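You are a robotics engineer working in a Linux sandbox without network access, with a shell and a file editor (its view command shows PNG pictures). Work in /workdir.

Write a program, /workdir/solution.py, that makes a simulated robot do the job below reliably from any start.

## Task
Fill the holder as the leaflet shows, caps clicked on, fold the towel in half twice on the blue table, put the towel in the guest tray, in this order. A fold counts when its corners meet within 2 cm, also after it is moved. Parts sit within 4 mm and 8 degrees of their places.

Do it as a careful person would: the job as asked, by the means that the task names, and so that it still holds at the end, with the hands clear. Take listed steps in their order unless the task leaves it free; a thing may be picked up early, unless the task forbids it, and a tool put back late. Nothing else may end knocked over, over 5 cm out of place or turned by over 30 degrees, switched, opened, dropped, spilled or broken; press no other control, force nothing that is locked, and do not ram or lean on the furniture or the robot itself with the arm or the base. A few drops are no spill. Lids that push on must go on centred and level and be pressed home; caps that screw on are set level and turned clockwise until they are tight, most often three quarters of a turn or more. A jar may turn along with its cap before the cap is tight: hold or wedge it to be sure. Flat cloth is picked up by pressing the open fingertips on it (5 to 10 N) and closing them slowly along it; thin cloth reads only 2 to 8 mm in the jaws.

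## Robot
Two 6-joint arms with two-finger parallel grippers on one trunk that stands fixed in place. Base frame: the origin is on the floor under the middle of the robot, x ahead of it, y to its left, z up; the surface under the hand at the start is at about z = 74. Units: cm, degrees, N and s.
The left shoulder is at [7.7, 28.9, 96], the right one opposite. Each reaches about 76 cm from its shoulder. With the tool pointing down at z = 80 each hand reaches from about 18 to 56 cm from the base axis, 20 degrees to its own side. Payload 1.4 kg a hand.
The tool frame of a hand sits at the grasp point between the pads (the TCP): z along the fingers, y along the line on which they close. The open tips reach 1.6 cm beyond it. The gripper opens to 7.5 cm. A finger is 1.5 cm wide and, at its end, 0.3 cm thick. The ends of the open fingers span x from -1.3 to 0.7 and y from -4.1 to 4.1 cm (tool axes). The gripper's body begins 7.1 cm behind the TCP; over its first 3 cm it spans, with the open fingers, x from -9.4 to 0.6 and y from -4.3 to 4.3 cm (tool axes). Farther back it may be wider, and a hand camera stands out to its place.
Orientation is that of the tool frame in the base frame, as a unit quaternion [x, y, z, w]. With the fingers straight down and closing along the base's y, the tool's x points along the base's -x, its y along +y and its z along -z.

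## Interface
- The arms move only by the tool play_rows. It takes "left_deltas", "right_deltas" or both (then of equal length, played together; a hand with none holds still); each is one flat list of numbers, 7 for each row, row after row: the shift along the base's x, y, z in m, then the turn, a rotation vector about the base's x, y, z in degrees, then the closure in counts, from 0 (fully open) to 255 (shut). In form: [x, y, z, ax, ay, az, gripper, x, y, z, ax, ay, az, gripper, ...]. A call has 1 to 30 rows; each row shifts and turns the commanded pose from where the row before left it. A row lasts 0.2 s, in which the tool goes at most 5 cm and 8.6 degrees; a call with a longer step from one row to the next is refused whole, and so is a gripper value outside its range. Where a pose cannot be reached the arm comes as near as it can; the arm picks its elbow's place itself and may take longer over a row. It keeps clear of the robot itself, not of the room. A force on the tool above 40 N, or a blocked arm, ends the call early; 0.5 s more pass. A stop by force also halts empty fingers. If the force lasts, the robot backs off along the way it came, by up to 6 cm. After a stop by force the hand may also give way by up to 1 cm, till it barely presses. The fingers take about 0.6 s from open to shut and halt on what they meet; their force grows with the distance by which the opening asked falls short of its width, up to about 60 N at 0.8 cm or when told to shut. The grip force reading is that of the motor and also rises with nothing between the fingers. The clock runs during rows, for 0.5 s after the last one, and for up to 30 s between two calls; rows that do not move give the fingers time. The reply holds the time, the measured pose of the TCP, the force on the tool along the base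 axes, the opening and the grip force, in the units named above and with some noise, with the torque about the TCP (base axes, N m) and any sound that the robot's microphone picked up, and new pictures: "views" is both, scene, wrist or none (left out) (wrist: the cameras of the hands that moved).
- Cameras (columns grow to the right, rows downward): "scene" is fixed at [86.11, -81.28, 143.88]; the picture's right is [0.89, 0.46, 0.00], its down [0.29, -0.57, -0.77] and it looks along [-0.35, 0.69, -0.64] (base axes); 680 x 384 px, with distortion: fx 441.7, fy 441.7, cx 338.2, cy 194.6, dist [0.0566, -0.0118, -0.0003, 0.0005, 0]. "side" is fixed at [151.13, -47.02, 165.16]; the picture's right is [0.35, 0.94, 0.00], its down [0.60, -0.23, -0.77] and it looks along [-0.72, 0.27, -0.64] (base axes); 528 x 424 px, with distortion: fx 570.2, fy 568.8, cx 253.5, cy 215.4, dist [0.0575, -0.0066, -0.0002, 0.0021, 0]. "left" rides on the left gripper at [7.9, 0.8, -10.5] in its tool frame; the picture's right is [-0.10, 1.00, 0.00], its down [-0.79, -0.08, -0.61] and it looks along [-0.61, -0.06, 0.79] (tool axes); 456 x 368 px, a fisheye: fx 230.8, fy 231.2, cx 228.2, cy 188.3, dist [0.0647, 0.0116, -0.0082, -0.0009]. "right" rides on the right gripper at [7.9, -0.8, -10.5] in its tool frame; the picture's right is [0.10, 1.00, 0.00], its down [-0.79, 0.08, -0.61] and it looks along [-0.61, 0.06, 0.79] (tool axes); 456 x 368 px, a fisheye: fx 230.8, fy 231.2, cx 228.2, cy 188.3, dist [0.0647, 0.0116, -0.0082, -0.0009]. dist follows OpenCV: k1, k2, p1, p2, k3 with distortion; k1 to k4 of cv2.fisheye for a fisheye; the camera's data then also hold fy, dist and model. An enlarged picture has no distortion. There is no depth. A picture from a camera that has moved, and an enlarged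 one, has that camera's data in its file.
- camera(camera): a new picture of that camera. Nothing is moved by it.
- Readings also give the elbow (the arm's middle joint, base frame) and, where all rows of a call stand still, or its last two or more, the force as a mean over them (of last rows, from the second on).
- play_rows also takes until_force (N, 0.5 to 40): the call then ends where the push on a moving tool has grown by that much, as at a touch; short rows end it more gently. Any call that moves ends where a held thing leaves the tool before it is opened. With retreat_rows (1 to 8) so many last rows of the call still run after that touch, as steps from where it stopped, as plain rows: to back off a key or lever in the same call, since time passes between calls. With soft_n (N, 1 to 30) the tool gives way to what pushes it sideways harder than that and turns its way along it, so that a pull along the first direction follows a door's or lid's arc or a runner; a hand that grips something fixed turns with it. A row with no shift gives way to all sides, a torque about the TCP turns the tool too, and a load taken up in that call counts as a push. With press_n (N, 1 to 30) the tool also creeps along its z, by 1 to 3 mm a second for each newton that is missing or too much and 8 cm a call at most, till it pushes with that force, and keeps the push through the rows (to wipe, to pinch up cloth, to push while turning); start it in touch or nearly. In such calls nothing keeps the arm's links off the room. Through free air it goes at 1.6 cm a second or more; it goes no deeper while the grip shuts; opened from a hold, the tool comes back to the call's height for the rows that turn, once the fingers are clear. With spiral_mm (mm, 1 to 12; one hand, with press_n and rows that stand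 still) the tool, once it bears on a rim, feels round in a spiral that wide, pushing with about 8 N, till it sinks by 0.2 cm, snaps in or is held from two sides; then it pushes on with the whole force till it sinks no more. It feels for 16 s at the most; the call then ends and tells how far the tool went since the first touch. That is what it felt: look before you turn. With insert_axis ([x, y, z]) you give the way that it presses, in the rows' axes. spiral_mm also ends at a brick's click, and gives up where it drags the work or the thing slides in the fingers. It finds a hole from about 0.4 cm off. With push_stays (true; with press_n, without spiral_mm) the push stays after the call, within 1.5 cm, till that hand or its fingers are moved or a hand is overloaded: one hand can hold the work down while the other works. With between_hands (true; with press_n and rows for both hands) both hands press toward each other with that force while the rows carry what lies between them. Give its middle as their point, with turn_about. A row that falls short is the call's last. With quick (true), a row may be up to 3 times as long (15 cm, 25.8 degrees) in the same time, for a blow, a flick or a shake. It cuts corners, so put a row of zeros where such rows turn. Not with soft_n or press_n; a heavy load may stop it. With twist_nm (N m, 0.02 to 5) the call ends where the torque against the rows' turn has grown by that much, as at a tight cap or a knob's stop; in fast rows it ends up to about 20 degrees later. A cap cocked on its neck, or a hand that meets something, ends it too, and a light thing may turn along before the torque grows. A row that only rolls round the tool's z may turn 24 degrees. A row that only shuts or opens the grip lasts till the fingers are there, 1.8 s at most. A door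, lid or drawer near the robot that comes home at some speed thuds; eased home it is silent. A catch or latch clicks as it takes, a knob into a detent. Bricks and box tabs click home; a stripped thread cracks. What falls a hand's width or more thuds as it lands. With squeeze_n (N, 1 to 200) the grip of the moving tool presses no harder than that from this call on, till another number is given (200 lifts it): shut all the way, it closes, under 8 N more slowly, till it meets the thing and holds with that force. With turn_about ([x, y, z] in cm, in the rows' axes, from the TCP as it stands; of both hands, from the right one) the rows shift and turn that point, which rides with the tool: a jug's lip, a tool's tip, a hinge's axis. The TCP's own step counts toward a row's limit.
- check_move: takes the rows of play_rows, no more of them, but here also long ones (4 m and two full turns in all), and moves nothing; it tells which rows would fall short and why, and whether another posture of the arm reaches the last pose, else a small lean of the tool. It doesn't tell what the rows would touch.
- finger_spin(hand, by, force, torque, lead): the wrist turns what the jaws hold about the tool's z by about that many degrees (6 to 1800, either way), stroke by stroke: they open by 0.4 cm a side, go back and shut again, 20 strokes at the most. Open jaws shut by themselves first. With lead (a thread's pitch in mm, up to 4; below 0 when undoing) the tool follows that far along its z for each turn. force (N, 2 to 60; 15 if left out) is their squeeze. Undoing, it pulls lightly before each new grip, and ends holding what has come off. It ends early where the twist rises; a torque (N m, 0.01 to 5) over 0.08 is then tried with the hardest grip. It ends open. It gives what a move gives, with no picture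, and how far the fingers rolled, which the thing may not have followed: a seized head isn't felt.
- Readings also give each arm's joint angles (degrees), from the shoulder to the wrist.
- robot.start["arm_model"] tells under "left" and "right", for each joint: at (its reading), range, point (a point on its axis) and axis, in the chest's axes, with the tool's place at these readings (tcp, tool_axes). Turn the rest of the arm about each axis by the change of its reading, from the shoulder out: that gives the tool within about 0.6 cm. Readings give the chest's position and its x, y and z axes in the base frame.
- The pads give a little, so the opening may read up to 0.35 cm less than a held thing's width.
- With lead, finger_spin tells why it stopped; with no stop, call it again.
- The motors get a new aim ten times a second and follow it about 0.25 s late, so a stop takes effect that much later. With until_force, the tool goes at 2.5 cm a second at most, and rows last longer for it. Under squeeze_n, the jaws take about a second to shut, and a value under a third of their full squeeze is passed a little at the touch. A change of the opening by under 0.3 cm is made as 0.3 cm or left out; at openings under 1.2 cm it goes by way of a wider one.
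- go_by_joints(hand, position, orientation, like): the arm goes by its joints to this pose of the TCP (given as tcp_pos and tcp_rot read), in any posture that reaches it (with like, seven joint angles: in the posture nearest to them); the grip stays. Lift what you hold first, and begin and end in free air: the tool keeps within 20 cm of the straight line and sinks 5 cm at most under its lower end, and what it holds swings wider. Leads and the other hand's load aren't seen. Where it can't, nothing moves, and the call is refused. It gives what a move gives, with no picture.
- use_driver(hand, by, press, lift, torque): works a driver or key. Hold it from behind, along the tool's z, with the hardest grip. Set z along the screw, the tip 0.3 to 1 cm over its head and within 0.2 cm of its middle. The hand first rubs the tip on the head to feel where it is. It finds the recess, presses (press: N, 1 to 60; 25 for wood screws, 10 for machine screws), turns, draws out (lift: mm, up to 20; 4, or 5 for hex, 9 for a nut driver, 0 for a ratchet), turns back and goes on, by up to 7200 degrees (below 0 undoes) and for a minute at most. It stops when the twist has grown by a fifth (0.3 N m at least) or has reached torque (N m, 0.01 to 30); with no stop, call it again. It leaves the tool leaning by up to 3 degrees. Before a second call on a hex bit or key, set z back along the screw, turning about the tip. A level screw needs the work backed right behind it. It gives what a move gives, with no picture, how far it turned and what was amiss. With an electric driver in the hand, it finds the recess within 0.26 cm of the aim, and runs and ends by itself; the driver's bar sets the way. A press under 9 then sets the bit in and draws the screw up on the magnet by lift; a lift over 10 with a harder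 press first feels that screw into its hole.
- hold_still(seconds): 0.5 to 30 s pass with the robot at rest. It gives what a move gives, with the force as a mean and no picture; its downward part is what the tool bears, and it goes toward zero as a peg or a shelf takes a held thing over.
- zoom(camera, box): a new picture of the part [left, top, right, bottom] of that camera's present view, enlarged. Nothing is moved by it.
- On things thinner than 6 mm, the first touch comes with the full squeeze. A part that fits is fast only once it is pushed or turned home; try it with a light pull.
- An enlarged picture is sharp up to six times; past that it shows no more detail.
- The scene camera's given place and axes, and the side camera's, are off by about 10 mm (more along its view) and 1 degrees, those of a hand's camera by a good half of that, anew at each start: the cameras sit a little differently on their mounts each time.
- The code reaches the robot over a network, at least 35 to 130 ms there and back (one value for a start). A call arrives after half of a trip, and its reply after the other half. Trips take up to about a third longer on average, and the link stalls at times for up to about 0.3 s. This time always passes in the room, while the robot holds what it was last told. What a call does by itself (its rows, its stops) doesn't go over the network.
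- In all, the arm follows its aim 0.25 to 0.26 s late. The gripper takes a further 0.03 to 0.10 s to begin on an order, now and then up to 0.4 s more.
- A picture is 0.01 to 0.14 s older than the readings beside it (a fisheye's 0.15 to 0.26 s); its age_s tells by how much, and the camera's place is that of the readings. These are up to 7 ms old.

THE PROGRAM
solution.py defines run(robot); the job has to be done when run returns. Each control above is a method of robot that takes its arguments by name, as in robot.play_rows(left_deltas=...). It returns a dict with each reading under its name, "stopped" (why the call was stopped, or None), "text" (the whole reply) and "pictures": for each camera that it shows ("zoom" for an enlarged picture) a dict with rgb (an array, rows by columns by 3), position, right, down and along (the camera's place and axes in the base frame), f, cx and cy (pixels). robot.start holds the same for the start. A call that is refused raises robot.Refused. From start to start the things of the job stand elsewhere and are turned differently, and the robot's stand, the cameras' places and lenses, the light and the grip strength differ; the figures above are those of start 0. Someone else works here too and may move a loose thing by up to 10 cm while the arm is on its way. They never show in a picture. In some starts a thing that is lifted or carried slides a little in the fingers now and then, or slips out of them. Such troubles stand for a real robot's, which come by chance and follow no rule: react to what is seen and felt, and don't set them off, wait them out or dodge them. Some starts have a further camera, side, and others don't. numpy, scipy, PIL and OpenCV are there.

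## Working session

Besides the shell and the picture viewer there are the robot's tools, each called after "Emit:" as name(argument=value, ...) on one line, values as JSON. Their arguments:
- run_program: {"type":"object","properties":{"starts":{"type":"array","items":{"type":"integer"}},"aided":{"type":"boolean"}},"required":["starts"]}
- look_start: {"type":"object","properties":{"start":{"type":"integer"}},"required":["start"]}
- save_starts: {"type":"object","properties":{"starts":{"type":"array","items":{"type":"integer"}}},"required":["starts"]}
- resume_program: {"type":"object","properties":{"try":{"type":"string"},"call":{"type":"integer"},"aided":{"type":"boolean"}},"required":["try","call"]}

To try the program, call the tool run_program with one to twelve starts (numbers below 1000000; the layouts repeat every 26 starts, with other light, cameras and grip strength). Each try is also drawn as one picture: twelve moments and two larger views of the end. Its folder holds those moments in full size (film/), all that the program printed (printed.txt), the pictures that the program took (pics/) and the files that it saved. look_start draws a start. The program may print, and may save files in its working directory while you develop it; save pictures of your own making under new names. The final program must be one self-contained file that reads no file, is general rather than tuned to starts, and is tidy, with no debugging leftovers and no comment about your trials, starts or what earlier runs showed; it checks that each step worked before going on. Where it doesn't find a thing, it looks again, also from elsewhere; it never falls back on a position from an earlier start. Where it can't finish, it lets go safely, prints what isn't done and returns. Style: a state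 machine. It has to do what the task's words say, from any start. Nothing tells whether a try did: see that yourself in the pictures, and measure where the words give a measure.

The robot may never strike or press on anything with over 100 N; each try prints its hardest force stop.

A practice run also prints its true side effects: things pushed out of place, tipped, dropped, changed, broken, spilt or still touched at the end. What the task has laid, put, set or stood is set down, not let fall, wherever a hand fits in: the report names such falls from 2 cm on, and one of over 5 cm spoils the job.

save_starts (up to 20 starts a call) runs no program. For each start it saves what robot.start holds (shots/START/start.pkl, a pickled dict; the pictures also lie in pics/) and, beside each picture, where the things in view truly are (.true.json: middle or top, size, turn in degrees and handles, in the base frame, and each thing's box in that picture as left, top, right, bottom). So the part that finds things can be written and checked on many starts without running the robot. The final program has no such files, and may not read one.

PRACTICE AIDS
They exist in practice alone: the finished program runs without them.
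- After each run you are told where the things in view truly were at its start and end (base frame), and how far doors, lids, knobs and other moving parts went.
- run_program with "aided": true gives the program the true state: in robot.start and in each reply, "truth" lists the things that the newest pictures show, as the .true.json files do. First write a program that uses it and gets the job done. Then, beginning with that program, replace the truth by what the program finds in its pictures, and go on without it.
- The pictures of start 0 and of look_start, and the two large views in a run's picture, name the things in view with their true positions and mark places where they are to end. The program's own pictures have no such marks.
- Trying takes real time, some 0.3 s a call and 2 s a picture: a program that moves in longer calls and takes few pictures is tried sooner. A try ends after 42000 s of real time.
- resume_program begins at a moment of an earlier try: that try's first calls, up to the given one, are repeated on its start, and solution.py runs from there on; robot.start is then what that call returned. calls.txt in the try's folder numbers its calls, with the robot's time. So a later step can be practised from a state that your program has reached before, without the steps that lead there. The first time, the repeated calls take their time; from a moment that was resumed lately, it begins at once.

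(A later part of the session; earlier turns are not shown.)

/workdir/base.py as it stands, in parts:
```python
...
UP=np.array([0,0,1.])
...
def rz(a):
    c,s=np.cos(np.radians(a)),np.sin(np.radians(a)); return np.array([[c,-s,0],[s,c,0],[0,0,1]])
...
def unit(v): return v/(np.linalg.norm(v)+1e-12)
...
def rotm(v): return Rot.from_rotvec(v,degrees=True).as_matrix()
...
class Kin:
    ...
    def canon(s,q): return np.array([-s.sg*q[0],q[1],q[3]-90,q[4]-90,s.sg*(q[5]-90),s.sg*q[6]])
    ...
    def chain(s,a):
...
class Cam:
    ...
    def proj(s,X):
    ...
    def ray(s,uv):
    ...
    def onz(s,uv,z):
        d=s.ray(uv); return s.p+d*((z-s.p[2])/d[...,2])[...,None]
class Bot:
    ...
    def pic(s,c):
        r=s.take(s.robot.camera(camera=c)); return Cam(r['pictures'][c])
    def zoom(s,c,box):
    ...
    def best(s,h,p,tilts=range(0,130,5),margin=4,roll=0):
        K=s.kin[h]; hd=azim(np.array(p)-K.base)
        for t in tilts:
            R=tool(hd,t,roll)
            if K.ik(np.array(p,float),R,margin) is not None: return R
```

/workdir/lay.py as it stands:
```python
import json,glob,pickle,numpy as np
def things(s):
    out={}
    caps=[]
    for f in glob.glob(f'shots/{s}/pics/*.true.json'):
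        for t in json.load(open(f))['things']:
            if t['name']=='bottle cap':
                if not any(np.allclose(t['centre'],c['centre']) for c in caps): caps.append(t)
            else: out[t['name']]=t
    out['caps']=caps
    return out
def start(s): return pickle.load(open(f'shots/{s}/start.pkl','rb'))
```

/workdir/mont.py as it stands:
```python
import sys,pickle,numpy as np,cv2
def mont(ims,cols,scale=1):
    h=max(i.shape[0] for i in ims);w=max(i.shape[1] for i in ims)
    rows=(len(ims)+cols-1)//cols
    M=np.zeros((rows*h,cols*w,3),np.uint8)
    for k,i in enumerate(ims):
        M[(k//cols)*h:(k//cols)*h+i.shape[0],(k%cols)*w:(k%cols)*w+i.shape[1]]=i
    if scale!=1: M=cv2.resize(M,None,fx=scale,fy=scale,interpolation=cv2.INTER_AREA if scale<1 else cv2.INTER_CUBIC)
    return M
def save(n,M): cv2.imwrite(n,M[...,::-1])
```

View /workdir/v/a.png

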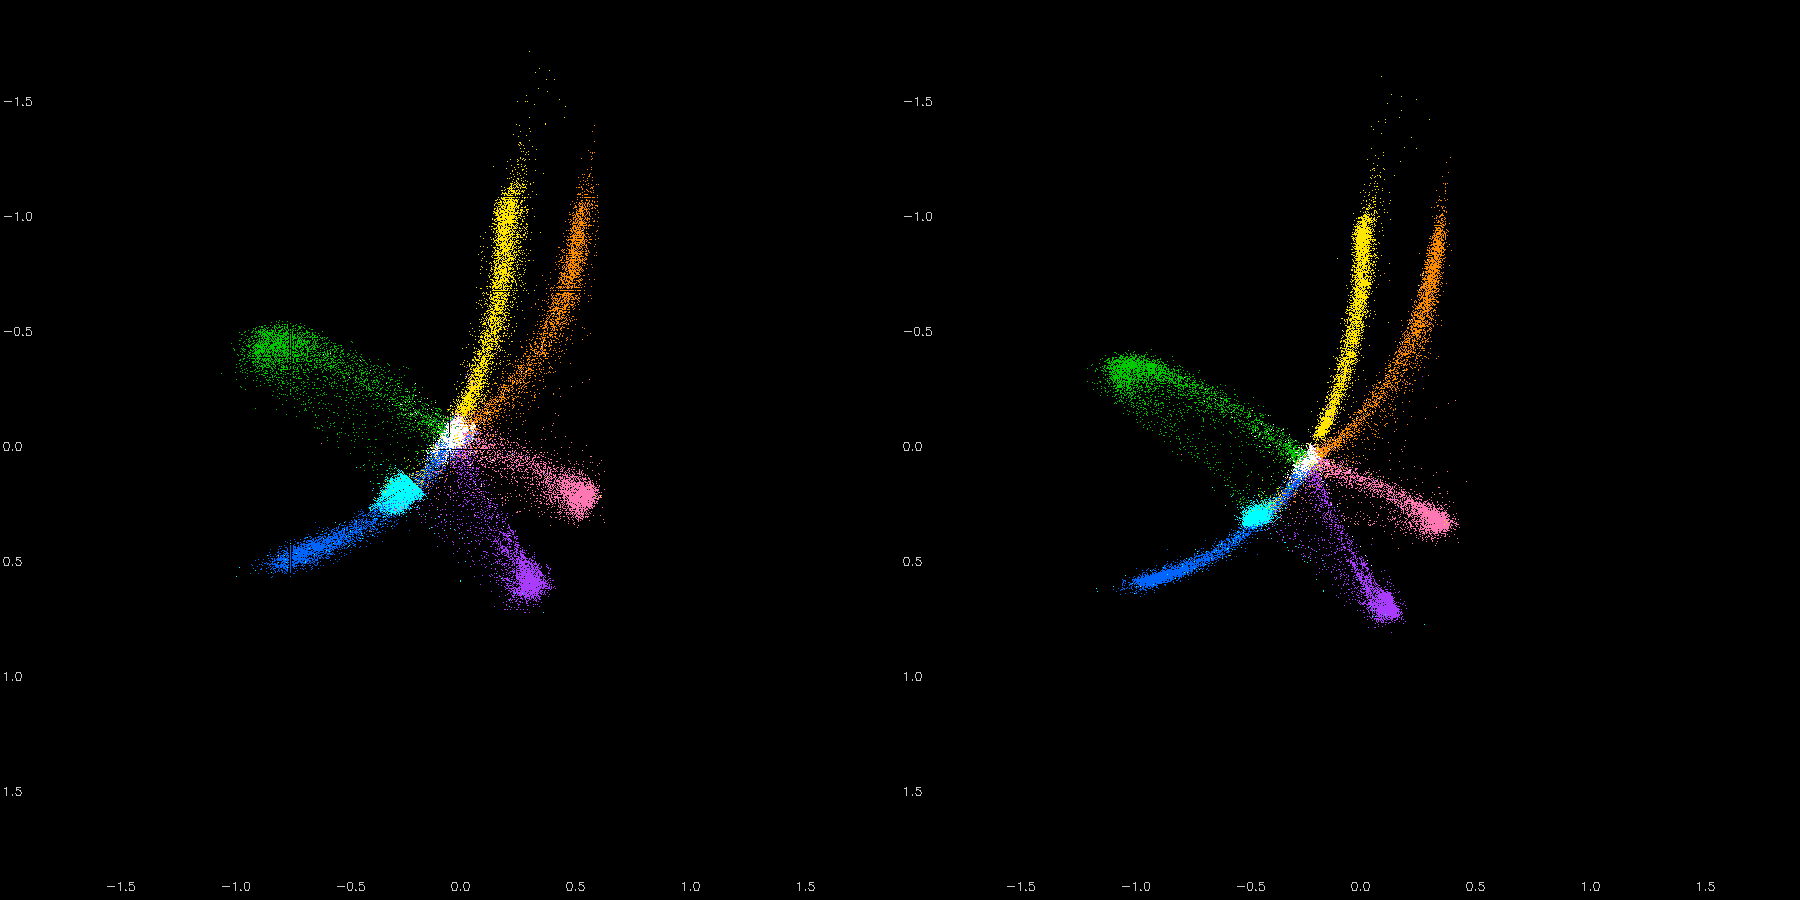

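```bash
cd /workdir; cat > see.py <<'E'
from base import *
from scipy import ndimage
TABLE_Z=74.0
GREEN,ORANGE,BLUE,PINK,PURPLE,WHITE,TABLE,YELLOW,BROWN,OTHER,DARK=range(11)
CNAME=['green','orange','blue','pink','purple','white','table','yellow','brown','other','dark']
# log(R/G), log(B/G) relative to the table's own colour: segments (class, from, to)
PALETTE=[(GREEN,(-.20,-.50),(-.65,-.68)),(GREEN,(-.25,-.35),(-.55,-.6)),(ORANGE,(.66,-.80),(.85,-1.45)),(BLUE,(-.33,.20),(-.65,.33)),
 (PINK,(.60,-.04),(.85,.05)),(PURPLE,(.45,.27),(.62,.46)),(WHITE,(.19,-.20),(.27,-.33)),(TABLE,(-.06,.03),(.04,-.04)),
 (YELLOW,(.39,-.75),(.50,-1.6)),(BROWN,(.50,-.52),(.58,-.66)),(OTHER,(.30,-.48),(.34,-.56))]
def _lut():
    g=(np.arange(256)-128)/64.; a,b=np.meshgrid(g,g,indexing='ij'); P=np.stack([a,b],-1)
    D=np.full((256,256,10),9.)
    for k,p,q in PALETTE:
        p,q=np.array(p),np.array(q); t=np.clip((P-p)@(q-p)/((q-p)@(q-p)),0,1)
        D[...,k]=np.minimum(D[...,k],np.linalg.norm(P-p-t[...,None]*(q-p),axis=-1))
    return D.argmin(-1).astype(np.uint8)
LUT=_lut()
class View(Cam):
    def __init__(s,d,ref=None):
        Cam.__init__(s,d)
        s.im=cv2.GaussianBlur(s.rgb.astype(np.float32),(0,0),.7); s.H,s.W=s.im.shape[:2]
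        L=np.log(s.im+4); ch=np.stack([L[...,0]-L[...,1],L[...,2]-L[...,1]],-1); lum=s.im.max(-1)
        sub=ch[::3,::3].reshape(-1,2); l=lum[::3,::3].ravel()
        t=np.array([-.21,.18]) if ref is None else ref[:2]
        m=(np.linalg.norm(sub-t,axis=1)<(.17 if ref is None else .06))&(l>40)
        if m.mean()>.08:
            for _ in range(4):
                t=np.median(sub[m],0); m=(np.linalg.norm(sub-t,axis=1)<.09)&(l>40)
            s.ref=np.array([t[0],t[1],np.median(l[m])])
        else: s.ref=np.array([t[0],t[1],105.]) if ref is None else ref
        s.ch=ch-s.ref[:2].astype(np.float32); s.lum=lum/s.ref[2]
        q=np.clip(s.ch*64+128.5,0,255).astype(np.uint8); s.lab=LUT[q[...,0],q[...,1]]
        dull=np.isin(s.lab,(WHITE,OTHER,BROWN))
        s.lab[(dull&(s.lum<.62))|(s.lum<.22)]=DARK
    def at(s,A,uv,fill=0,nearest=False):
        uv=np.asarray(uv,np.float32); f=uv.reshape(-1,uv.shape[-2],2) if uv.ndim>2 else uv[None]
        out=cv2.remap(A,f,None,cv2.INTER_NEAREST if nearest else cv2.INTER_LINEAR,borderMode=cv2.BORDER_CONSTANT,borderValue=(fill,)*3)
        return out.reshape(uv.shape[:-1]+A.shape[2:])
    def label(s,uv): return s.at(s.lab,uv,255,True)
    def scale(s,X): return s.fx/np.linalg.norm(np.asarray(X)-s.p)
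    def topview(s,A,z,box,px,fill=0,nearest=False):
        x,y=np.meshgrid(np.arange(box[0],box[2],px),np.arange(box[1],box[3],px),indexing='ij')
        X=np.stack([x,y,np.full_like(x,z)],-1); uv=s.proj(X); uv[((X-s.p)@s.R[:,2])<1]=-9
        return s.at(A,uv,fill,nearest)
BODY=[(1.4,0),(1.6,.2),(1.6,5.2),(1.45,5.65),(1.1,5.95),(.7,6.05)]
NECK=[(.72,6.05),(.72,7.2)]
TALC=[(1.4,0),(1.6,.2),(1.6,6.4),(1.4,6.6)]
CAP=[(1.25,0),(1.25,1.55),(1.1,1.7)]
RING=[(2.2,0)]
PITCH=5.5
ANG=np.arange(36)*np.pi/18
CIRC=np.c_[np.cos(ANG),np.sin(ANG),0*ANG]
def parts(kind):
    if kind==WHITE: return [(CAP,(WHITE,))]
    if kind==PURPLE: return [(TALC,(PURPLE,WHITE))]
    return [(BODY,(kind,WHITE)),(NECK,(WHITE,))]
def solid(profile): return np.concatenate([CIRC*r+[0,0,z] for r,z in profile])
def hull(view,X): return cv2.convexHull(view.proj(X).astype(np.float32))[:,0]
def outline(view,profile,p,R,n=48):
    L=solid(profile); uv=view.proj(p+L@R.T)
    i=cv2.convexHull(uv.astype(np.float32),returnPoints=False)[:,0]; j=np.roll(i,-1)
    d=uv[j]-uv[i]; ln=np.linalg.norm(d,axis=1)+1e-9; cum=np.r_[0,np.cumsum(ln)]
    t=(np.arange(n)+.5)/n*cum[-1]; k=np.searchsorted(cum,t)-1; f=((t-cum[k])/ln[k])[:,None]
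    return L[i[k]]*(1-f)+L[j[k]]*f,np.c_[d[k,1],-d[k,0]]/ln[k,None]
def within(poly,uv,margin=0):
    d=np.roll(poly,-1,0)-poly; n=np.c_[d[:,1],-d[:,0]]; n=n/(np.linalg.norm(n,axis=1,keepdims=True)+1e-9)
    return ((uv[:,None]-poly)*n).sum(-1).max(1)<margin
def edges(view,uv,nrm,reach,classes,w=2.5):
    """offset along each normal to where the given colours end, and how clear that edge is"""
    step=max(.5,reach/14); w=max(2,int(round(w/step))); n=int(reach/step)+w+3; t=np.arange(-n,n+1)*step
    pts=uv[:,None]+nrm[:,None]*t[None,:,None]
    lab=view.label(pts); o=np.isin(lab,classes).astype(float); bad=(lab==255)|(lab==DARK)
    ker=np.r_[np.ones(w),0,-np.ones(w)]/w
    r=ndimage.correlate1d(o,ker,axis=1,mode='nearest')
    hid=ndimage.correlate1d(bad.astype(float),np.maximum(-ker,0),axis=1,mode='nearest')
    rr=r*(1-.4*(t/reach)**2)*(abs(t)<=reach); k=rr.argmax(1); row=np.arange(len(uv))
    c=view.at(view.im,pts); g=np.linalg.norm(np.gradient(c,axis=1),axis=-1)
    off=t[k]; span=max(1.5,step*1.2)
    for _ in range(3):
        wt=g**2*np.exp(-.5*((t-off[:,None])/span)**2)+1e-9; off=(wt*t).sum(1)/wt.sum(1)
    q=np.clip((r[row,k]-.4)/.4,0,1)*(hid[row,k]<.6)
    seen=(~bad[:,n+2:n+2+w]).mean(1)>.5
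    return off,q,seen
def contour(view,pts,p,R,reach,hide=(),n=48):
    """edge points of a thing: local points, normals, measured pixels, weights"""
    out=[]; hulls=[hull(view,p+solid(pr)@R.T) for pr,_ in pts]; total=0
    for i,(pr,cl) in enumerate(pts):
        L,nr=outline(view,pr,p,R,n if i==0 else n//2); uv=view.proj(p+L@R.T); keep=np.ones(len(L),bool)
        for hl in list(hide)+hulls[i+1:]: keep&=~within(hl,uv,1.5)
        if i: keep&=~within(hulls[0],uv,-1)|((L[:,2]>pr[0][1]+.3))
        if not keep.any(): continue
        off,q,seen=edges(view,uv[keep],nr[keep],reach,cl)
        out.append((L[keep],nr[keep],uv[keep]+nr[keep]*off[:,None],q))
    return [np.concatenate(x) for x in zip(*out)] if out else None
def solve(fun,x,weight,tol,prior=None,iters=4):
    """robust Gauss-Newton: residuals fun(x), optional (mean, sigma) prior"""
    x=np.array(x,float); r=fun(x); J=np.stack([(fun(x+e)-r)/1e-3 for e in np.eye(len(x))*1e-3],1); d=np.zeros(len(x))
    P=np.eye(len(x))*1e-4 if prior is None else np.diag(1/np.asarray(prior[1],float)**2); m=0*x if prior is None else prior[0]-x
    for it in range(iters+2):
        e=r+J@d; w=weight/(1+(e/(tol*max(1,3-it)))**2)**2
        Hs=J.T@(J*w[:,None])+P; d=np.linalg.solve(Hs,P@m-J.T@(w*r))
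    return x+d,r+J@d,Hs
def spot(view,pts,p,R=np.eye(3),reach=.8,hide=()):
    """slides a thing's outline across the picture till it fits; gives the shifted place and the fit's quality"""
    p=np.array(p,float); sc=view.scale(p); d=unit(p-view.p); a=unit(np.cross(d,view.R[:,1])); E=np.array([a,np.cross(d,a)])
    for rc in (max(reach*sc,3),max(reach*sc/2.5,2.5),max(.12*sc,2)):
        c=contour(view,pts,p,R,rc,hide)
        if c is None or c[3].sum()<4: return p,0,None
        L,nr,uv,q=c; X=p+L@R.T
        x,e,Hs=solve(lambda x:((view.proj(X+x@E)-uv)*nr).sum(1),[0,0],q,max(rc/3,.8)); p=p+x@E
    good=q*(abs(e)<max(1.1,.09*sc)); N=(nr*good[:,None]).T@nr
    return p,good.sum()/len(good),N
def match(view,kind,p,reach):
    """best template fit of a standing thing near p: place and score"""
    sc=view.scale(p); pts=parts(kind); hl=[hull(view,p+solid(pr)) for pr,_ in pts]; al=np.concatenate(hl)
    k=min(1,5/sc); rim=max(2,int(.5*sc*k+.5)); lo=al.min(0)-(rim+1)/k; size=np.ceil((al.max(0)-lo)*k+rim+2).astype(int)
    if size.max()>200 or size.min()<5: return p,-1
    masks=[]
    for h in hl:
        m=np.zeros(size[::-1],np.uint8); cv2.fillConvexPoly(m,np.round((h-lo)*k*16).astype(np.int32),1,shift=4); masks.append(m)
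    if len(masks)>1: masks[0][masks[1]>0]=0
    whole=np.max(masks,0); around=cv2.dilate(whole,cv2.getStructuringElement(cv2.MORPH_ELLIPSE,(2*rim+1,)*2))-cv2.dilate(whole,np.ones((3,3),np.uint8))*(rim>2)-whole*(rim<=2)
    n=int(reach*sc*k)+1; gx,gy=np.meshgrid(np.arange(-n,size[0]+n),np.arange(-n,size[1]+n)); lab=view.label(np.stack([gx,gy],-1)/k+lo)
    def cover(values,m):
        t=np.zeros(256,np.float32)
        for c,v in values.items(): t[c]=v
        return cv2.matchTemplate(t[lab],m.astype(np.float32),cv2.TM_CCORR)/max(m.sum(),1)
    if kind==WHITE: S=cover({WHITE:1},whole)-cover({WHITE:1.2,YELLOW:.8,OTHER:.6,BROWN:.4,DARK:.3,255:.3,GREEN:.2,ORANGE:.2,BLUE:.1,PINK:.2,PURPLE:.2},around)
    else:
        S=np.minimum(cover({kind:1},masks[0])*2.5,cover({kind:1,WHITE:.8,DARK:.3},masks[0]))-cover({kind:1.2,WHITE:.6,OTHER:.4,BROWN:.5},around)
        if len(masks)>1: S=S-.25*(1-cover({WHITE:1,OTHER:.7},masks[1]))
    j,i=np.unravel_index(S.argmax(),S.shape); mid=UP*mid_height(kind)
    return view.onz(view.proj(p+mid)+np.array([i-n,j-n])/k,p[2]+mid[2])-mid,float(S[j,i])
def mid_height(kind): return .85 if kind==WHITE else 3.3
def detect(view,kind,z=TABLE_Z,near=None,radius=200):
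    """all standing things of one kind: (foot, quality, pixel of its middle)"""
    n,_,st,cen=cv2.connectedComponentsWithStats((view.lab==kind).astype(np.uint8)); out=[]; mid=UP*mid_height(kind)
    for i in range(1,n):
        if st[i,4]<8 or view.ray(cen[i])[2]>-.12: continue
        p=view.onz(cen[i],z+mid[2])-mid; area=st[i,4]/view.scale(p+mid)**2
        if not(0<p[0]<95 and abs(p[1])<85) or area<1.5 or area>(14 if kind==WHITE else 70): continue
        if near is not None and np.linalg.norm((p-near)[:2])>radius+4: continue
        p,sc=match(view,kind,p,1.2 if kind==WHITE else 3)
        if sc<.42: continue
        p,q,N=spot(view,parts(kind),p,reach=.5)
        if q<.4: continue
        uv=view.proj(p+mid); p=view.onz(uv,z+mid[2])-mid
        if not any(np.linalg.norm(p-o[0])<2 for o in out): out.append((p,q*sc,uv,N))
    return sorted(out,key=lambda o:-o[1])
def holes(h): return np.array([[h[0],h[1],TABLE_Z+2.4]])+np.arange(-2,3)[:,None]*PITCH*rz(h[2])[:,0]
def find_holder(view,box=(20,-45,90,60),px=.3):
    lab=view.topview(view.lab,TABLE_Z+2.4,box,px,255,True)
    g=np.arange(-10,11)*px; r=np.hypot(*np.meshgrid(g,g)); inner=((r<2.2)&(r>1.4)).astype(np.float32); outer=((r>2.45)&(r<3)).astype(np.float32)
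    plate=cv2.filter2D(np.isin(lab,(WHITE,OTHER)).astype(np.float32),-1,outer/outer.sum())
    A=[np.sqrt(np.clip(cv2.filter2D((lab==k).astype(np.float32),-1,inner/inner.sum()-.7*outer/outer.sum()),0,1)*np.clip(plate*1.5,0,1)) for k in range(5)]
    A=[cv2.dilate(a,np.ones((3,3),np.uint8)) for a in A]; pad=int(2*PITCH/px)+2; A=[np.pad(a,pad) for a in A]; n,m=lab.shape; best=(0,None)
    for yaw in np.arange(-180,180,2.5):
        u=rz(yaw)[:2,0]*PITCH/px; S=0
        for k in range(5):
            i,j=np.round(u*(k-2)).astype(int)+pad; S=S+A[k][i:i+n,j:j+m]
        i,j=np.unravel_index(S.argmax(),S.shape)
        if S[i,j]>best[0]: best=(S[i,j],np.array([box[0]+i*px,box[1]+j*px,yaw]))
    return best[1],best[0]/5
E
cat > t1.py <<'E'
from see import *
from mont import *
import sys
PAL=np.array([(0,200,0),(255,140,0),(0,100,255),(255,120,180),(170,60,255),(255,255,255),(60,80,100),(255,230,0),(140,80,30),(160,160,110),(0,0,0)],np.uint8)
def draw(v):
    im=cv2.resize(v.rgb,None,fx=2,fy=2,interpolation=cv2.INTER_CUBIC)
    P=lambda h:np.round((h*2+.5)*16).astype(np.int32)
    for k in range(6):
        for p,q,uv,N in detect(v,k):
            for pr,_ in parts(k): cv2.polylines(im,[P(hull(v,p+solid(pr)))],True,(255,0,0),1,cv2.LINE_AA,4)
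            cv2.putText(im,'%.2f'%q,tuple((uv*2+10).astype(int)),0,.5,(255,255,0),1)
    h,s=find_holder(v)
    if h is not None:
        for k,c in enumerate(holes(h)):
            p,q,N=spot(v,[(RING,(k,))],c)
            cv2.polylines(im,[P(hull(v,p+solid(RING)))],True,(255,0,0) if q>.4 else (0,0,0),1,cv2.LINE_AA,4)
        cv2.putText(im,'%.2f'%s,(10,20),0,.7,(255,255,0),2)
    return im
if __name__=='__main__':
    ims=[]
    for s,i in((1,1),(6,5),(0,8),(18,30)):
        r=pickle.load(open(f'runs/009_start{s}/log.pkl','rb'))[i]; t=time.time(); v=View(r['pictures'][r['hand']]); ims.append(draw(v)); print(time.time()-t,v.ref)
        ims.append(cv2.resize(PAL[v.lab],None,fx=2,fy=2,interpolation=0))
    save('v/a.png',mont(ims,4,.55))
E
python3 t1.py
```

```text
0.10585427284240723 [ -0.21   0.2  131.57]
0.09447693824768066 [ -0.2    0.19 112.3 ]
0.08423709869384766 [-0.2   0.21 91.26]
0.0955650806427002 [ -0.17   0.18 103.89]
```

View /workdir/v/a.png

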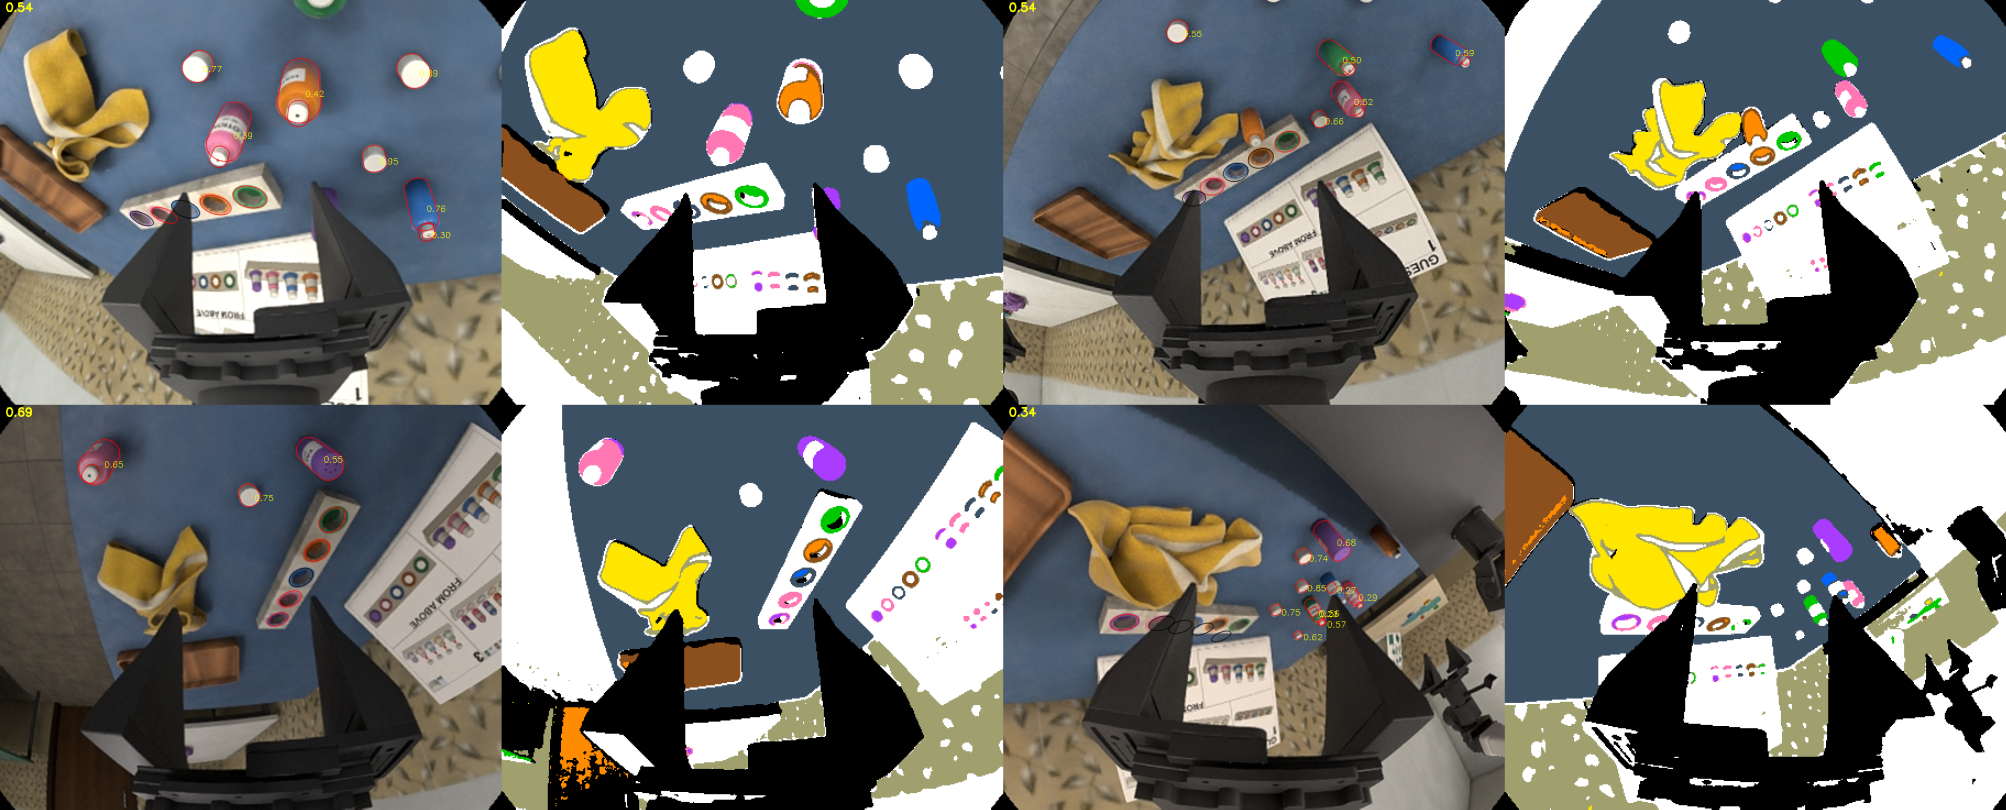

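```bash
cd /workdir; cat >> see.py <<'E'
RING_COLOURS=[(GREEN,TABLE),(ORANGE,BROWN),(BLUE,TABLE),(PINK,PURPLE),(PURPLE,PINK,TABLE)]
E
sed -i 's/A=\[np.sqrt(np.clip(cv2.filter2D((lab==k).astype(np.float32)/A=[np.sqrt(np.clip(cv2.filter2D(((lab==k)+.6*(lab==(9,BROWN,TABLE,9,PINK)[k])*(k in(1,2,4))).astype(np.float32)/' see.py
cat > cal1.py <<'E'
from see import *
from lay import things
from scipy.optimize import least_squares
NAMES=['mini shampoo bottle','mini hair oil bottle','mini body wash bottle','mini lotion bottle','talc shaker']
out={}
for s in (0,1,6,18):
    T=things(s); log=pickle.load(open(f'runs/009_start{s}/log.pkl','rb')); hd=T['bottle holder']; H=holes([*hd['centre'][:2],hd['yaw']])
    objs=[(k,np.array([*T[n]['centre'][:2],74.])) for k,n in enumerate(NAMES)]+[(WHITE,np.array([*c['centre'][:2],74.])) for c in T['caps']]
    views=[]
    for r in log:
        h=r['hand']; v=View(r['pictures'][h]); p0,R0_=v.p.copy(),v.R.copy(); obs=[]
        for k in range(6):
            for p,q,uv,N in detect(v,k):
                c=[(np.degrees(np.arccos(v.ray(uv)@unit(o+UP*mid_height(k)-v.p))),i) for i,(kk,o) in enumerate(objs) if kk==k]
                if min(c)[0]<(9 if k<5 else 6) and q>.45: i=min(c)[1]; obs.append((objs[i][1]+UP*mid_height(k),uv))
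        if len(obs)<2: continue
        def setp(x): v.p=p0+x[:3]; v.R=rotm(x[3:])@R0_
        def res(x):
            setp(x); return np.r_[(v.proj(np.array([o[0] for o in obs]))-np.array([o[1] for o in obs])).ravel(),x[:3]/1.,x[3:]/5]
        x=least_squares(res,np.zeros(6),loss='cauchy',f_scale=3).x; setp(x)
        for it in range(2):
            obs=[];ids=[]
            hl=[hull(v,o+solid(pr)) for k,o in objs for pr,_ in parts(k)]; own=[i for i,(k,o) in enumerate(objs) for _ in parts(k)]
            dist=[np.linalg.norm(objs[i][1]-v.p) for i in own]
            for i,(k,o) in enumerate(objs):
                if (o-v.p)@v.R[:,2]<3: continue
                p,q,N=spot(v,parts(k),o,reach=.6,hide=[a for a,j,d in zip(hl,own,dist) if j!=i and d<np.linalg.norm(o-v.p)])
                if q>.65 and np.linalg.eigvalsh(N)[0]>6: m=UP*mid_height(k); obs.append((o+m,v.proj(p+m))); ids.append(i)
            for k,c in enumerate(H):
                if v.scale(c)*abs(unit(c-v.p)[2])<2.2: continue
                p,q,N=spot(v,[(RING,RING_COLOURS[k])],c,reach=.5,hide=hl)
                if q>.65 and np.linalg.eigvalsh(N)[0]>6: obs.append((c,v.proj(p))); ids.append(10+k)
            if len(obs)<3: break
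            o=least_squares(res,x,loss='cauchy',f_scale=1); x=o.x; setp(x)
        if len(obs)<3: continue
        K=Kin(h); a=K.canon(r[h+'_joint angles'])
        views.append(dict(hand=h,a=a,tp=np.array(r[h+'_tcp_pos']),tq=r[h+'_tcp_rot'],cam={k:x for k,x in r['pictures'][h].items() if k!='rgb'},X=np.array([o[0] for o in obs]),uv=np.array([o[1] for o in obs]),ids=ids,x=x))
        if s==1: print(h,len(obs),a.round(0),x,np.sqrt((o.fun[:-6]**2).mean()).round(2))
    out[s]=views
pickle.dump(out,open('cal_obs.pkl','wb'))
E
python3 cal1.py
```

```text
left 5 [-38.  -6.  42. -69.  15.  10.] [-0.99  0.4  -0.52 -0.68  1.02  1.62] 0.16
left 8 [-13.  35.  -9. -39. -14.  -9.] [-1.14  0.7   0.17 -1.15  1.15  2.  ] 0.44
left 6 [ -7. -13.  33. -37.   3.   4.] [-1.   -0.32  0.09 -1.18  0.57  1.94] 0.2
left 10 [-16. -14.  24. -31.   2.  52.] [-0.7  -0.55  0.22 -0.68  0.94  1.99] 0.36
left 6 [-49.  40. -30.  -8.  11. -49.] [-0.24  0.79  0.27  0.75  0.77  2.43] 0.5
left 11 [-37.   7.   2. -26.  -6.  -7.] [-1.06  0.82  0.06 -0.01  1.36  1.76] 0.42
left 7 [-43.  62. -58.  -7.   3.   2.] [-0.66  0.74  0.28  0.34  1.17  2.34] 0.54
left 11 [-35.  22. -17. -17.  15.  14.] [-1.16  0.26 -0.04 -0.42  0.7   1.68] 0.29
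left 6 [-78. -16.  20. -21.  26.  88.] [-0.46  0.08 -0.16  0.6   1.12  2.05] 0.16
left 10 [ -4.  20.  -6. -14.   0.   0.] [-0.82 -0.09  0.57 -0.72  0.51  2.22] 0.39
left 11 [-46.  27. -17. -23.  16.  12.] [-1.1   0.48 -0.3  -0.12  0.6   1.86] 0.31
left 10 [ -4.  43. -26. -26.  -8.  -5.] [-1.01  0.35  0.31 -1.22  1.03  2.2 ] 0.39
left 8 [-31.  -8.  22. -39.  -9.  29.] [-1.    0.23  0.16 -0.19  1.52  1.96] 0.19
left 10 [-46.  48. -39. -16.  27.  85.] [-0.13 -0.36 -0.21  0.13  1.21  2.2 ] 0.4
left 7 [-20. -10.  23. -32. -15. -16.] [-1.12  0.44 -0.08 -0.61  1.34  2.07] 0.18
left 7 [-12. -36.  47. -42. -19. -30.] [-0.94  0.5  -0.34 -1.33  1.78  1.7 ] 0.26
left 7 [-10.  -1.  32. -56.   4.   2.] [-1.1  -0.05 -0.02 -1.4   0.74  1.61] 0.24
left 6 [-32.  27. -14. -19. -11. -56.] [-0.37  1.54  0.03 -0.21  1.55  2.04] 0.43
left 5 [ -17.  -16.   31.  -34.  -15. -108.] [-0.03  0.66 -0.1   0.02  1.35  1.29] 0.51
left 7 [-17.  41. -15. -20.  -8. -61.] [-0.49  1.24  0.24 -0.47  0.9   2.82] 0.25
left 7 [ -7. -37.  25. -17. -25. -30.] [-1.02  0.3  -0.22 -1.31  1.86  1.67] 0.27
left 10 [ -5.  44. -28.  -6. -11. -60.] [-0.52  0.91  0.4  -0.62  0.95  2.39] 0.52
left 10 [ -5.  44. -28.  -6. -11. -60.] [-0.51  0.91  0.41 -0.62  1.    2.39] 0.52
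left 9 [ -5.  44. -28.  -6. -10. -60.] [-0.52  0.91  0.43 -0.51  1.    2.47] 0.51
left 8 [ -5.  44. -28.  -6. -10. -60.] [-0.59  0.85  0.44 -0.42  0.92  2.66] 0.21
left 8 [ -5.  44. -28.  -6. -10. -60.] [-0.63  0.92  0.39 -0.56  0.8   2.58] 0.27
right 6 [ 38.  45. -27. -16.  -1.  -0.] [-0.15  0.1  -0.62  1.9  -0.5  -2.39] 0.44
right 9 [ 50.  22.   6. -52.  -5.  61.] [-0.56 -0.42 -0.48  2.45  0.44 -1.53] 0.35
right 8 [ 23.  35. -15. -26.  14.  56.] [-0.7   0.02 -0.54  1.8  -0.81 -2.22] 0.26
right 11 [ 16.   0.  40. -65.  14. -38.] [-0.27  0.51 -0.18  1.45 -1.16 -1.97] 0.28
right 9 [ 49.  -3.  37. -65. -30. -22.] [-0.26  0.53 -0.55  2.8  -0.96 -1.29] 0.48
right 9 [ 42.  24.  -6. -47.  -0.  34.] [-0.64  0.   -0.59  2.55 -0.07 -1.33] 0.3
right 8 [ 22.  -8.  40. -59.  22. -16.] [-0.45  0.37 -0.13  1.64 -0.69 -1.65] 0.17
right 11 [ 33.  20.   4. -46.  -2. -22.] [-0.38  0.41 -0.5   2.02 -0.99 -1.81] 0.34
right 8 [ 42.  40. -24. -29. -13.  59.] [-0.38 -0.43 -0.67  2.55  0.01 -1.86] 0.33
right 10 [  0.   1.  35. -65.  24. -10.] [-0.41  0.53 -0.29  1.66 -1.45 -1.86] 0.46
right 9 [ 64.  40. -22. -51.  -4.  -2.] [-0.9   0.29 -0.58  1.89  0.48 -1.51] 0.36
right 9 [ 21. -37.  48. -54.  12.  91.] [-0.41  0.05 -0.21  2.57 -0.04 -0.83] 0.28
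right 9 [ 38.  40. -36. -19.   4. -91.] [ 0.09  0.04 -0.05  1.35 -0.39 -2.29] 0.36
```

```bash
cd /workdir; cat > cal2.py <<'E'
from see import *
from scipy.optimize import least_squares
import sys
D=pickle.load(open('cal_obs.pkl','rb'))
AX=[2,1,1,1,0,2]
def torque(K,a):
    ch=K.chain(a); pts=[c[0] for c in ch]; R=ch[-1][1]
    m=[((pts[1]+pts[2])/2,1.2,1),((pts[2]+pts[3])/2,.9,2),((pts[3]+pts[4])/2,.45,3),(pts[4]+R@[0,0,3],.4,4),(pts[4]+R@[0.5,0,9],.55,5)]
    return np.array([sum(np.cross(p-pts[j],[0,0,-9.81*w])@ch[j][1][:,AX[j]] for p,w,l in m if l>=j)/100 for j in range(6)])
def fit(s,h,terms,verbose=False):
    V=[v for v in D[s] if v['hand']==h]; K=Kin(h)
    ids=sorted({i for v in V for i in v['ids'] if i<10})
    prev=None
    for v in V:
        v['c']=Cam(v['cam']); tp,tR=v['tp'],Rot.from_quat(v['tq']).as_matrix(); 
        v['tau']=torque(K,v['a']); v['dir']=np.sign(v['a']-prev)*(abs(v['a']-prev)>1) if prev is not None else 0*v['a']; prev=v['a']
    c=V[0]['c']; 
    mp=np.mean([Rot.from_quat(v['tq']).as_matrix().T@(v['c'].p-v['tp']) for v in V],0); mR=Rot.from_matrix([Rot.from_quat(v['tq']).as_matrix().T@v['c'].R for v in V]).mean().as_matrix()
    for v in V:
        R=v['c'].R@mR.T; p=v['c'].p-R@mp; a=K.ik(p,R,-3); v['a2']=v['a'] if a is None or abs(a-v['a']).max()>.5 else a; v['c0']=Cam(v['cam'])
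    spec=dict(off=[3]*6,mt=[.6]*3,mr=[.8]*3,obj=[.04]*(2*len(ids)),pitch=[.1])
    extra=dict(flex=[1e-6,.5,.5,2,2,1e-6],play=[1e-6,1,1,1,1,1e-6],back=[1]*6,base=[.5]*3+[1]*2,f=[.02,3,3],gain=[.02]*6,sin=[1]*12,link=[.3]*4)
    for t in terms: spec[t]=extra[t]
    sig=np.concatenate(list(spec.values())); cut=np.cumsum([len(x) for x in spec.values()])[:-1]
    def res(x,split=False):
        P=dict(zip(spec,np.split(x,cut))); out=[]
        for v in V:
            a=v['a2']+P['off']
            if 'flex' in P: a=a+P['flex']*v['tau']
            if 'play' in P: a=a+P['play']*np.tanh(v['tau']/.05)
            if 'back' in P: a=a+P['back']*v['dir']
            if 'gain' in P: a=a+P['gain']*v['a2']
            if 'sin' in P: a=a+P['sin'][:6]*np.sin(np.radians(v['a2']))+P['sin'][6:]*(np.cos(np.radians(v['a2']))-1)
            p,R=K.fk(a)
            if 'base' in P: Rb=rotm([*P['base'][3:],0]); p=K.base+Rb@(p-K.base)+P['base'][:3]; R=Rb@R
            c=v['c0']; c.p=p+R@(mp+P['mt']); c.R=R@rotm(P['mr'])@mR
            if 'f' in P: c.fx=v['c'].fx*(1+P['f'][0]); c.fy=v['c'].fy*(1+P['f'][0]); c.cx=v['c'].cx+P['f'][1]; c.cy=v['c'].cy+P['f'][2]
            X=v['X'].copy()
            for n,i in enumerate(v['ids']):
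                if i<10: X[n,:2]+=P['obj'].reshape(-1,2)[ids.index(i)]
                else: X[n]+=(i-12)*P['pitch'][0]*rz(-45 if s==0 else -90)[:,0]
            out.append((c.proj(X)-v['uv']).ravel())
        if split: return out,P
        return np.r_[np.concatenate(out)/.4,x/sig]
    o=least_squares(res,np.zeros(len(sig)),loss='soft_l1',f_scale=3,x_scale=sig,max_nfev=12)
    out,P=res(o.x,True); e=np.concatenate(out)
    print(s,h,terms,'rms %.2f med %.2f'%(np.sqrt((e**2).mean()),np.median(abs(e))*1.48))
    if verbose: print('    ',{k:np.round(v,3 if k in('f','gain') else 2).tolist() for k,v in P.items() if k!='obj'})
    return V,out,mp,mR
if __name__=='__main__':
  for s in(1,6):
    for t in ([],['flex'],['flex','back'],['flex','base'],['flex','f'],['flex','gain'],['flex','sin'],['flex','play']):
        V,out,mp,mR=fit(s,'left',t,True)
  print(mp,mR)
E
python3 cal2.py
```

```text
1 left [] rms 0.57 med 0.56
     {'off': [0.84, 0.67, 0.23, 0.64, -1.2, 1.78], 'mt': [0.9, 0.18, -1.12], 'mr': [0.01, -0.46, -0.17], 'pitch': [0.12]}
1 left ['flex'] rms 0.51 med 0.46
     {'off': [1.04, 0.37, -2.4, 1.51, -1.19, 1.48], 'mt': [0.91, -0.03, -0.56], 'mr': [-0.13, -0.46, -0.07], 'pitch': [0.1], 'flex': [-0.0, 0.04, 0.31, 0.85, 0.76, -0.0]}
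1 left ['flex', 'back'] rms 0.47 med 0.45
     {'off': [1.02, 0.44, -3.1, 1.46, -1.17, 1.45], 'mt': [0.85, -0.03, -0.6], 'mr': [-0.13, -0.34, -0.07], 'pitch': [0.09], 'flex': [0.0, 0.04, 0.46, 0.69, 0.54, 0.0], 'back': [-0.08, 0.13, 0.1, 0.05, -0.04, -0.03]}
1 left ['flex', 'base'] rms 0.42 med 0.40
     {'off': [0.34, -0.45, -0.88, 1.41, -1.2, 1.71], 'mt': [0.95, 0.1, -0.44], 'mr': [0.01, -0.63, -0.13], 'pitch': [0.09], 'flex': [-0.0, 0.08, 0.19, 0.67, 1.22, 0.0], 'base': [0.48, 0.25, -0.34, 0.23, -0.57]}
1 left ['flex', 'f'] rms 0.49 med 0.44
     {'off': [1.01, 0.4, -2.24, 1.43, -1.19, 1.94], 'mt': [0.94, 0.13, -0.68], 'mr': [-0.96, -0.34, -0.16], 'pitch': [0.09], 'flex': [-0.0, 0.04, 0.3, 0.78, 0.63, -0.0], 'f': [0.003, 4.178, -0.685]}
1 left ['flex', 'gain'] rms 0.48 med 0.49
     {'off': [0.78, 0.74, -2.09, 0.87, -1.14, 1.47], 'mt': [0.88, 0.0, -0.77], 'mr': [-0.06, -0.5, -0.08], 'pitch': [0.08], 'flex': [0.0, 0.09, 0.31, 0.66, 1.16, -0.0], 'gain': [-0.008, -0.014, -0.005, 0.001, 0.006, 0.001]}
1 left ['flex', 'sin'] rms 0.47 med 0.44
     {'off': [0.74, -0.05, -1.06, 0.81, -1.08, 1.52], 'mt': [0.88, -0.0, -0.85], 'mr': [-0.04, -0.53, -0.08], 'pitch': [0.08], 'flex': [-0.0, 0.26, 0.12, 0.93, -0.39, -0.0], 'sin': [-0.55, -1.67, -0.05, 0.28, -0.43, 0.03, 0.02, 0.84, -0.31, 0.66, 0.83, 0.1]}
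1 left ['flex', 'play'] rms 0.50 med 0.45
     {'off': [1.02, 0.37, -1.86, 1.43, -1.19, 1.5], 'mt': [0.9, -0.04, -0.58], 'mr': [-0.15, -0.44, -0.07], 'pitch': [0.1], 'flex': [0.0, 0.03, 0.26, 0.66, 0.34, -0.0], 'play': [-0.0, 0.04, -0.2, 0.06, 0.06, -0.0]}
6 left [] rms 1.27 med 1.34
     {'off': [1.1, 1.23, -0.33, -4.51, -4.82, -1.16], 'mt': [1.95, -0.05, -1.91], 'mr': [-0.17, -0.45, 0.14], 'pitch': [-0.01]}
6 left ['flex'] rms 1.10 med 0.86
     {'off': [0.36, -2.37, 7.54, -6.76, -4.23, -0.39], 'mt': [1.43, 0.44, -2.69], 'mr': [0.31, 0.14, -0.1], 'pitch': [0.05], 'flex': [0.0, 0.17, -0.75, -0.99, 0.43, 0.0]}
6 left ['flex', 'back'] rms 1.28 med 1.03
     {'off': [0.49, -4.23, 0.36, -2.47, -4.48, -0.21], 'mt': [1.36, 0.22, -0.95], 'mr': [-0.11, 0.13, -0.04], 'pitch': [0.06], 'flex': [-0.0, 0.19, 0.2, -0.99, 2.0, -0.0], 'back': [0.23, 0.39, 0.33, 0.16, -0.44, 0.24]}
6 left ['flex', 'base'] rms 0.72 med 0.49
     {'off': [1.64, 0.76, 1.22, -5.57, -4.32, -0.92], 'mt': [1.18, -0.06, -2.32], 'mr': [-0.27, 0.62, 0.12], 'pitch': [0.07], 'flex': [-0.0, -0.0, -0.28, -0.29, -0.19, -0.0], 'base': [-2.1, -0.13, -0.02, 0.68, -0.26]}
6 left ['flex', 'f'] rms 1.40 med 1.19
     {'off': [0.21, -2.93, 3.51, -5.4, -4.15, 0.43], 'mt': [1.54, 0.93, -2.11], 'mr': [-0.87, 1.08, -0.34], 'pitch': [0.07], 'flex': [-0.0, 0.19, -0.05, -1.72, 1.8, 0.0], 'f': [-0.0, 6.701, -5.411]}
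6 left ['flex', 'gain'] rms 0.85 med 0.73
     {'off': [1.86, -1.9, 1.51, -2.8, -4.51, -0.31], 'mt': [1.58, -0.13, -1.23], 'mr': [-0.44, 0.17, 0.1], 'pitch': [0.1], 'flex': [0.0, -0.28, -0.03, -0.18, 0.26, 0.0], 'gain': [0.031, 0.085, 0.023, 0.011, -0.014, 0.001]}
6 left ['flex', 'sin'] rms 0.84 med 0.76
     {'off': [2.01, -5.5, 2.51, -3.09, -4.35, -0.27], 'mt': [1.59, -0.19, -1.21], 'mr': [-0.56, 0.2, 0.13], 'pitch': [0.09], 'flex': [0.0, 0.37, -0.14, -0.62, 1.12, 0.0], 'sin': [2.6, 0.3, 1.36, 0.55, -0.34, 0.09, -0.45, -0.55, -0.91, -0.09, 1.26, -0.36]}
6 left ['flex', 'play'] rms 1.70 med 1.04
     {'off': [-0.17, -3.4, 2.05, -4.47, -3.75, 0.22], 'mt': [1.41, 0.54, -1.7], 'mr': [0.33, 0.15, -0.19], 'pitch': [0.08], 'flex': [-0.0, 0.19, 0.13, -2.64, 1.62, 0.0], 'play': [-0.0, -0.37, 0.23, 0.48, 0.19, 0.0]}
[  7.47   0.85 -10.07] [[-0.1  -0.79 -0.61]
 [ 1.   -0.08 -0.06]
 [ 0.   -0.61  0.79]]
```

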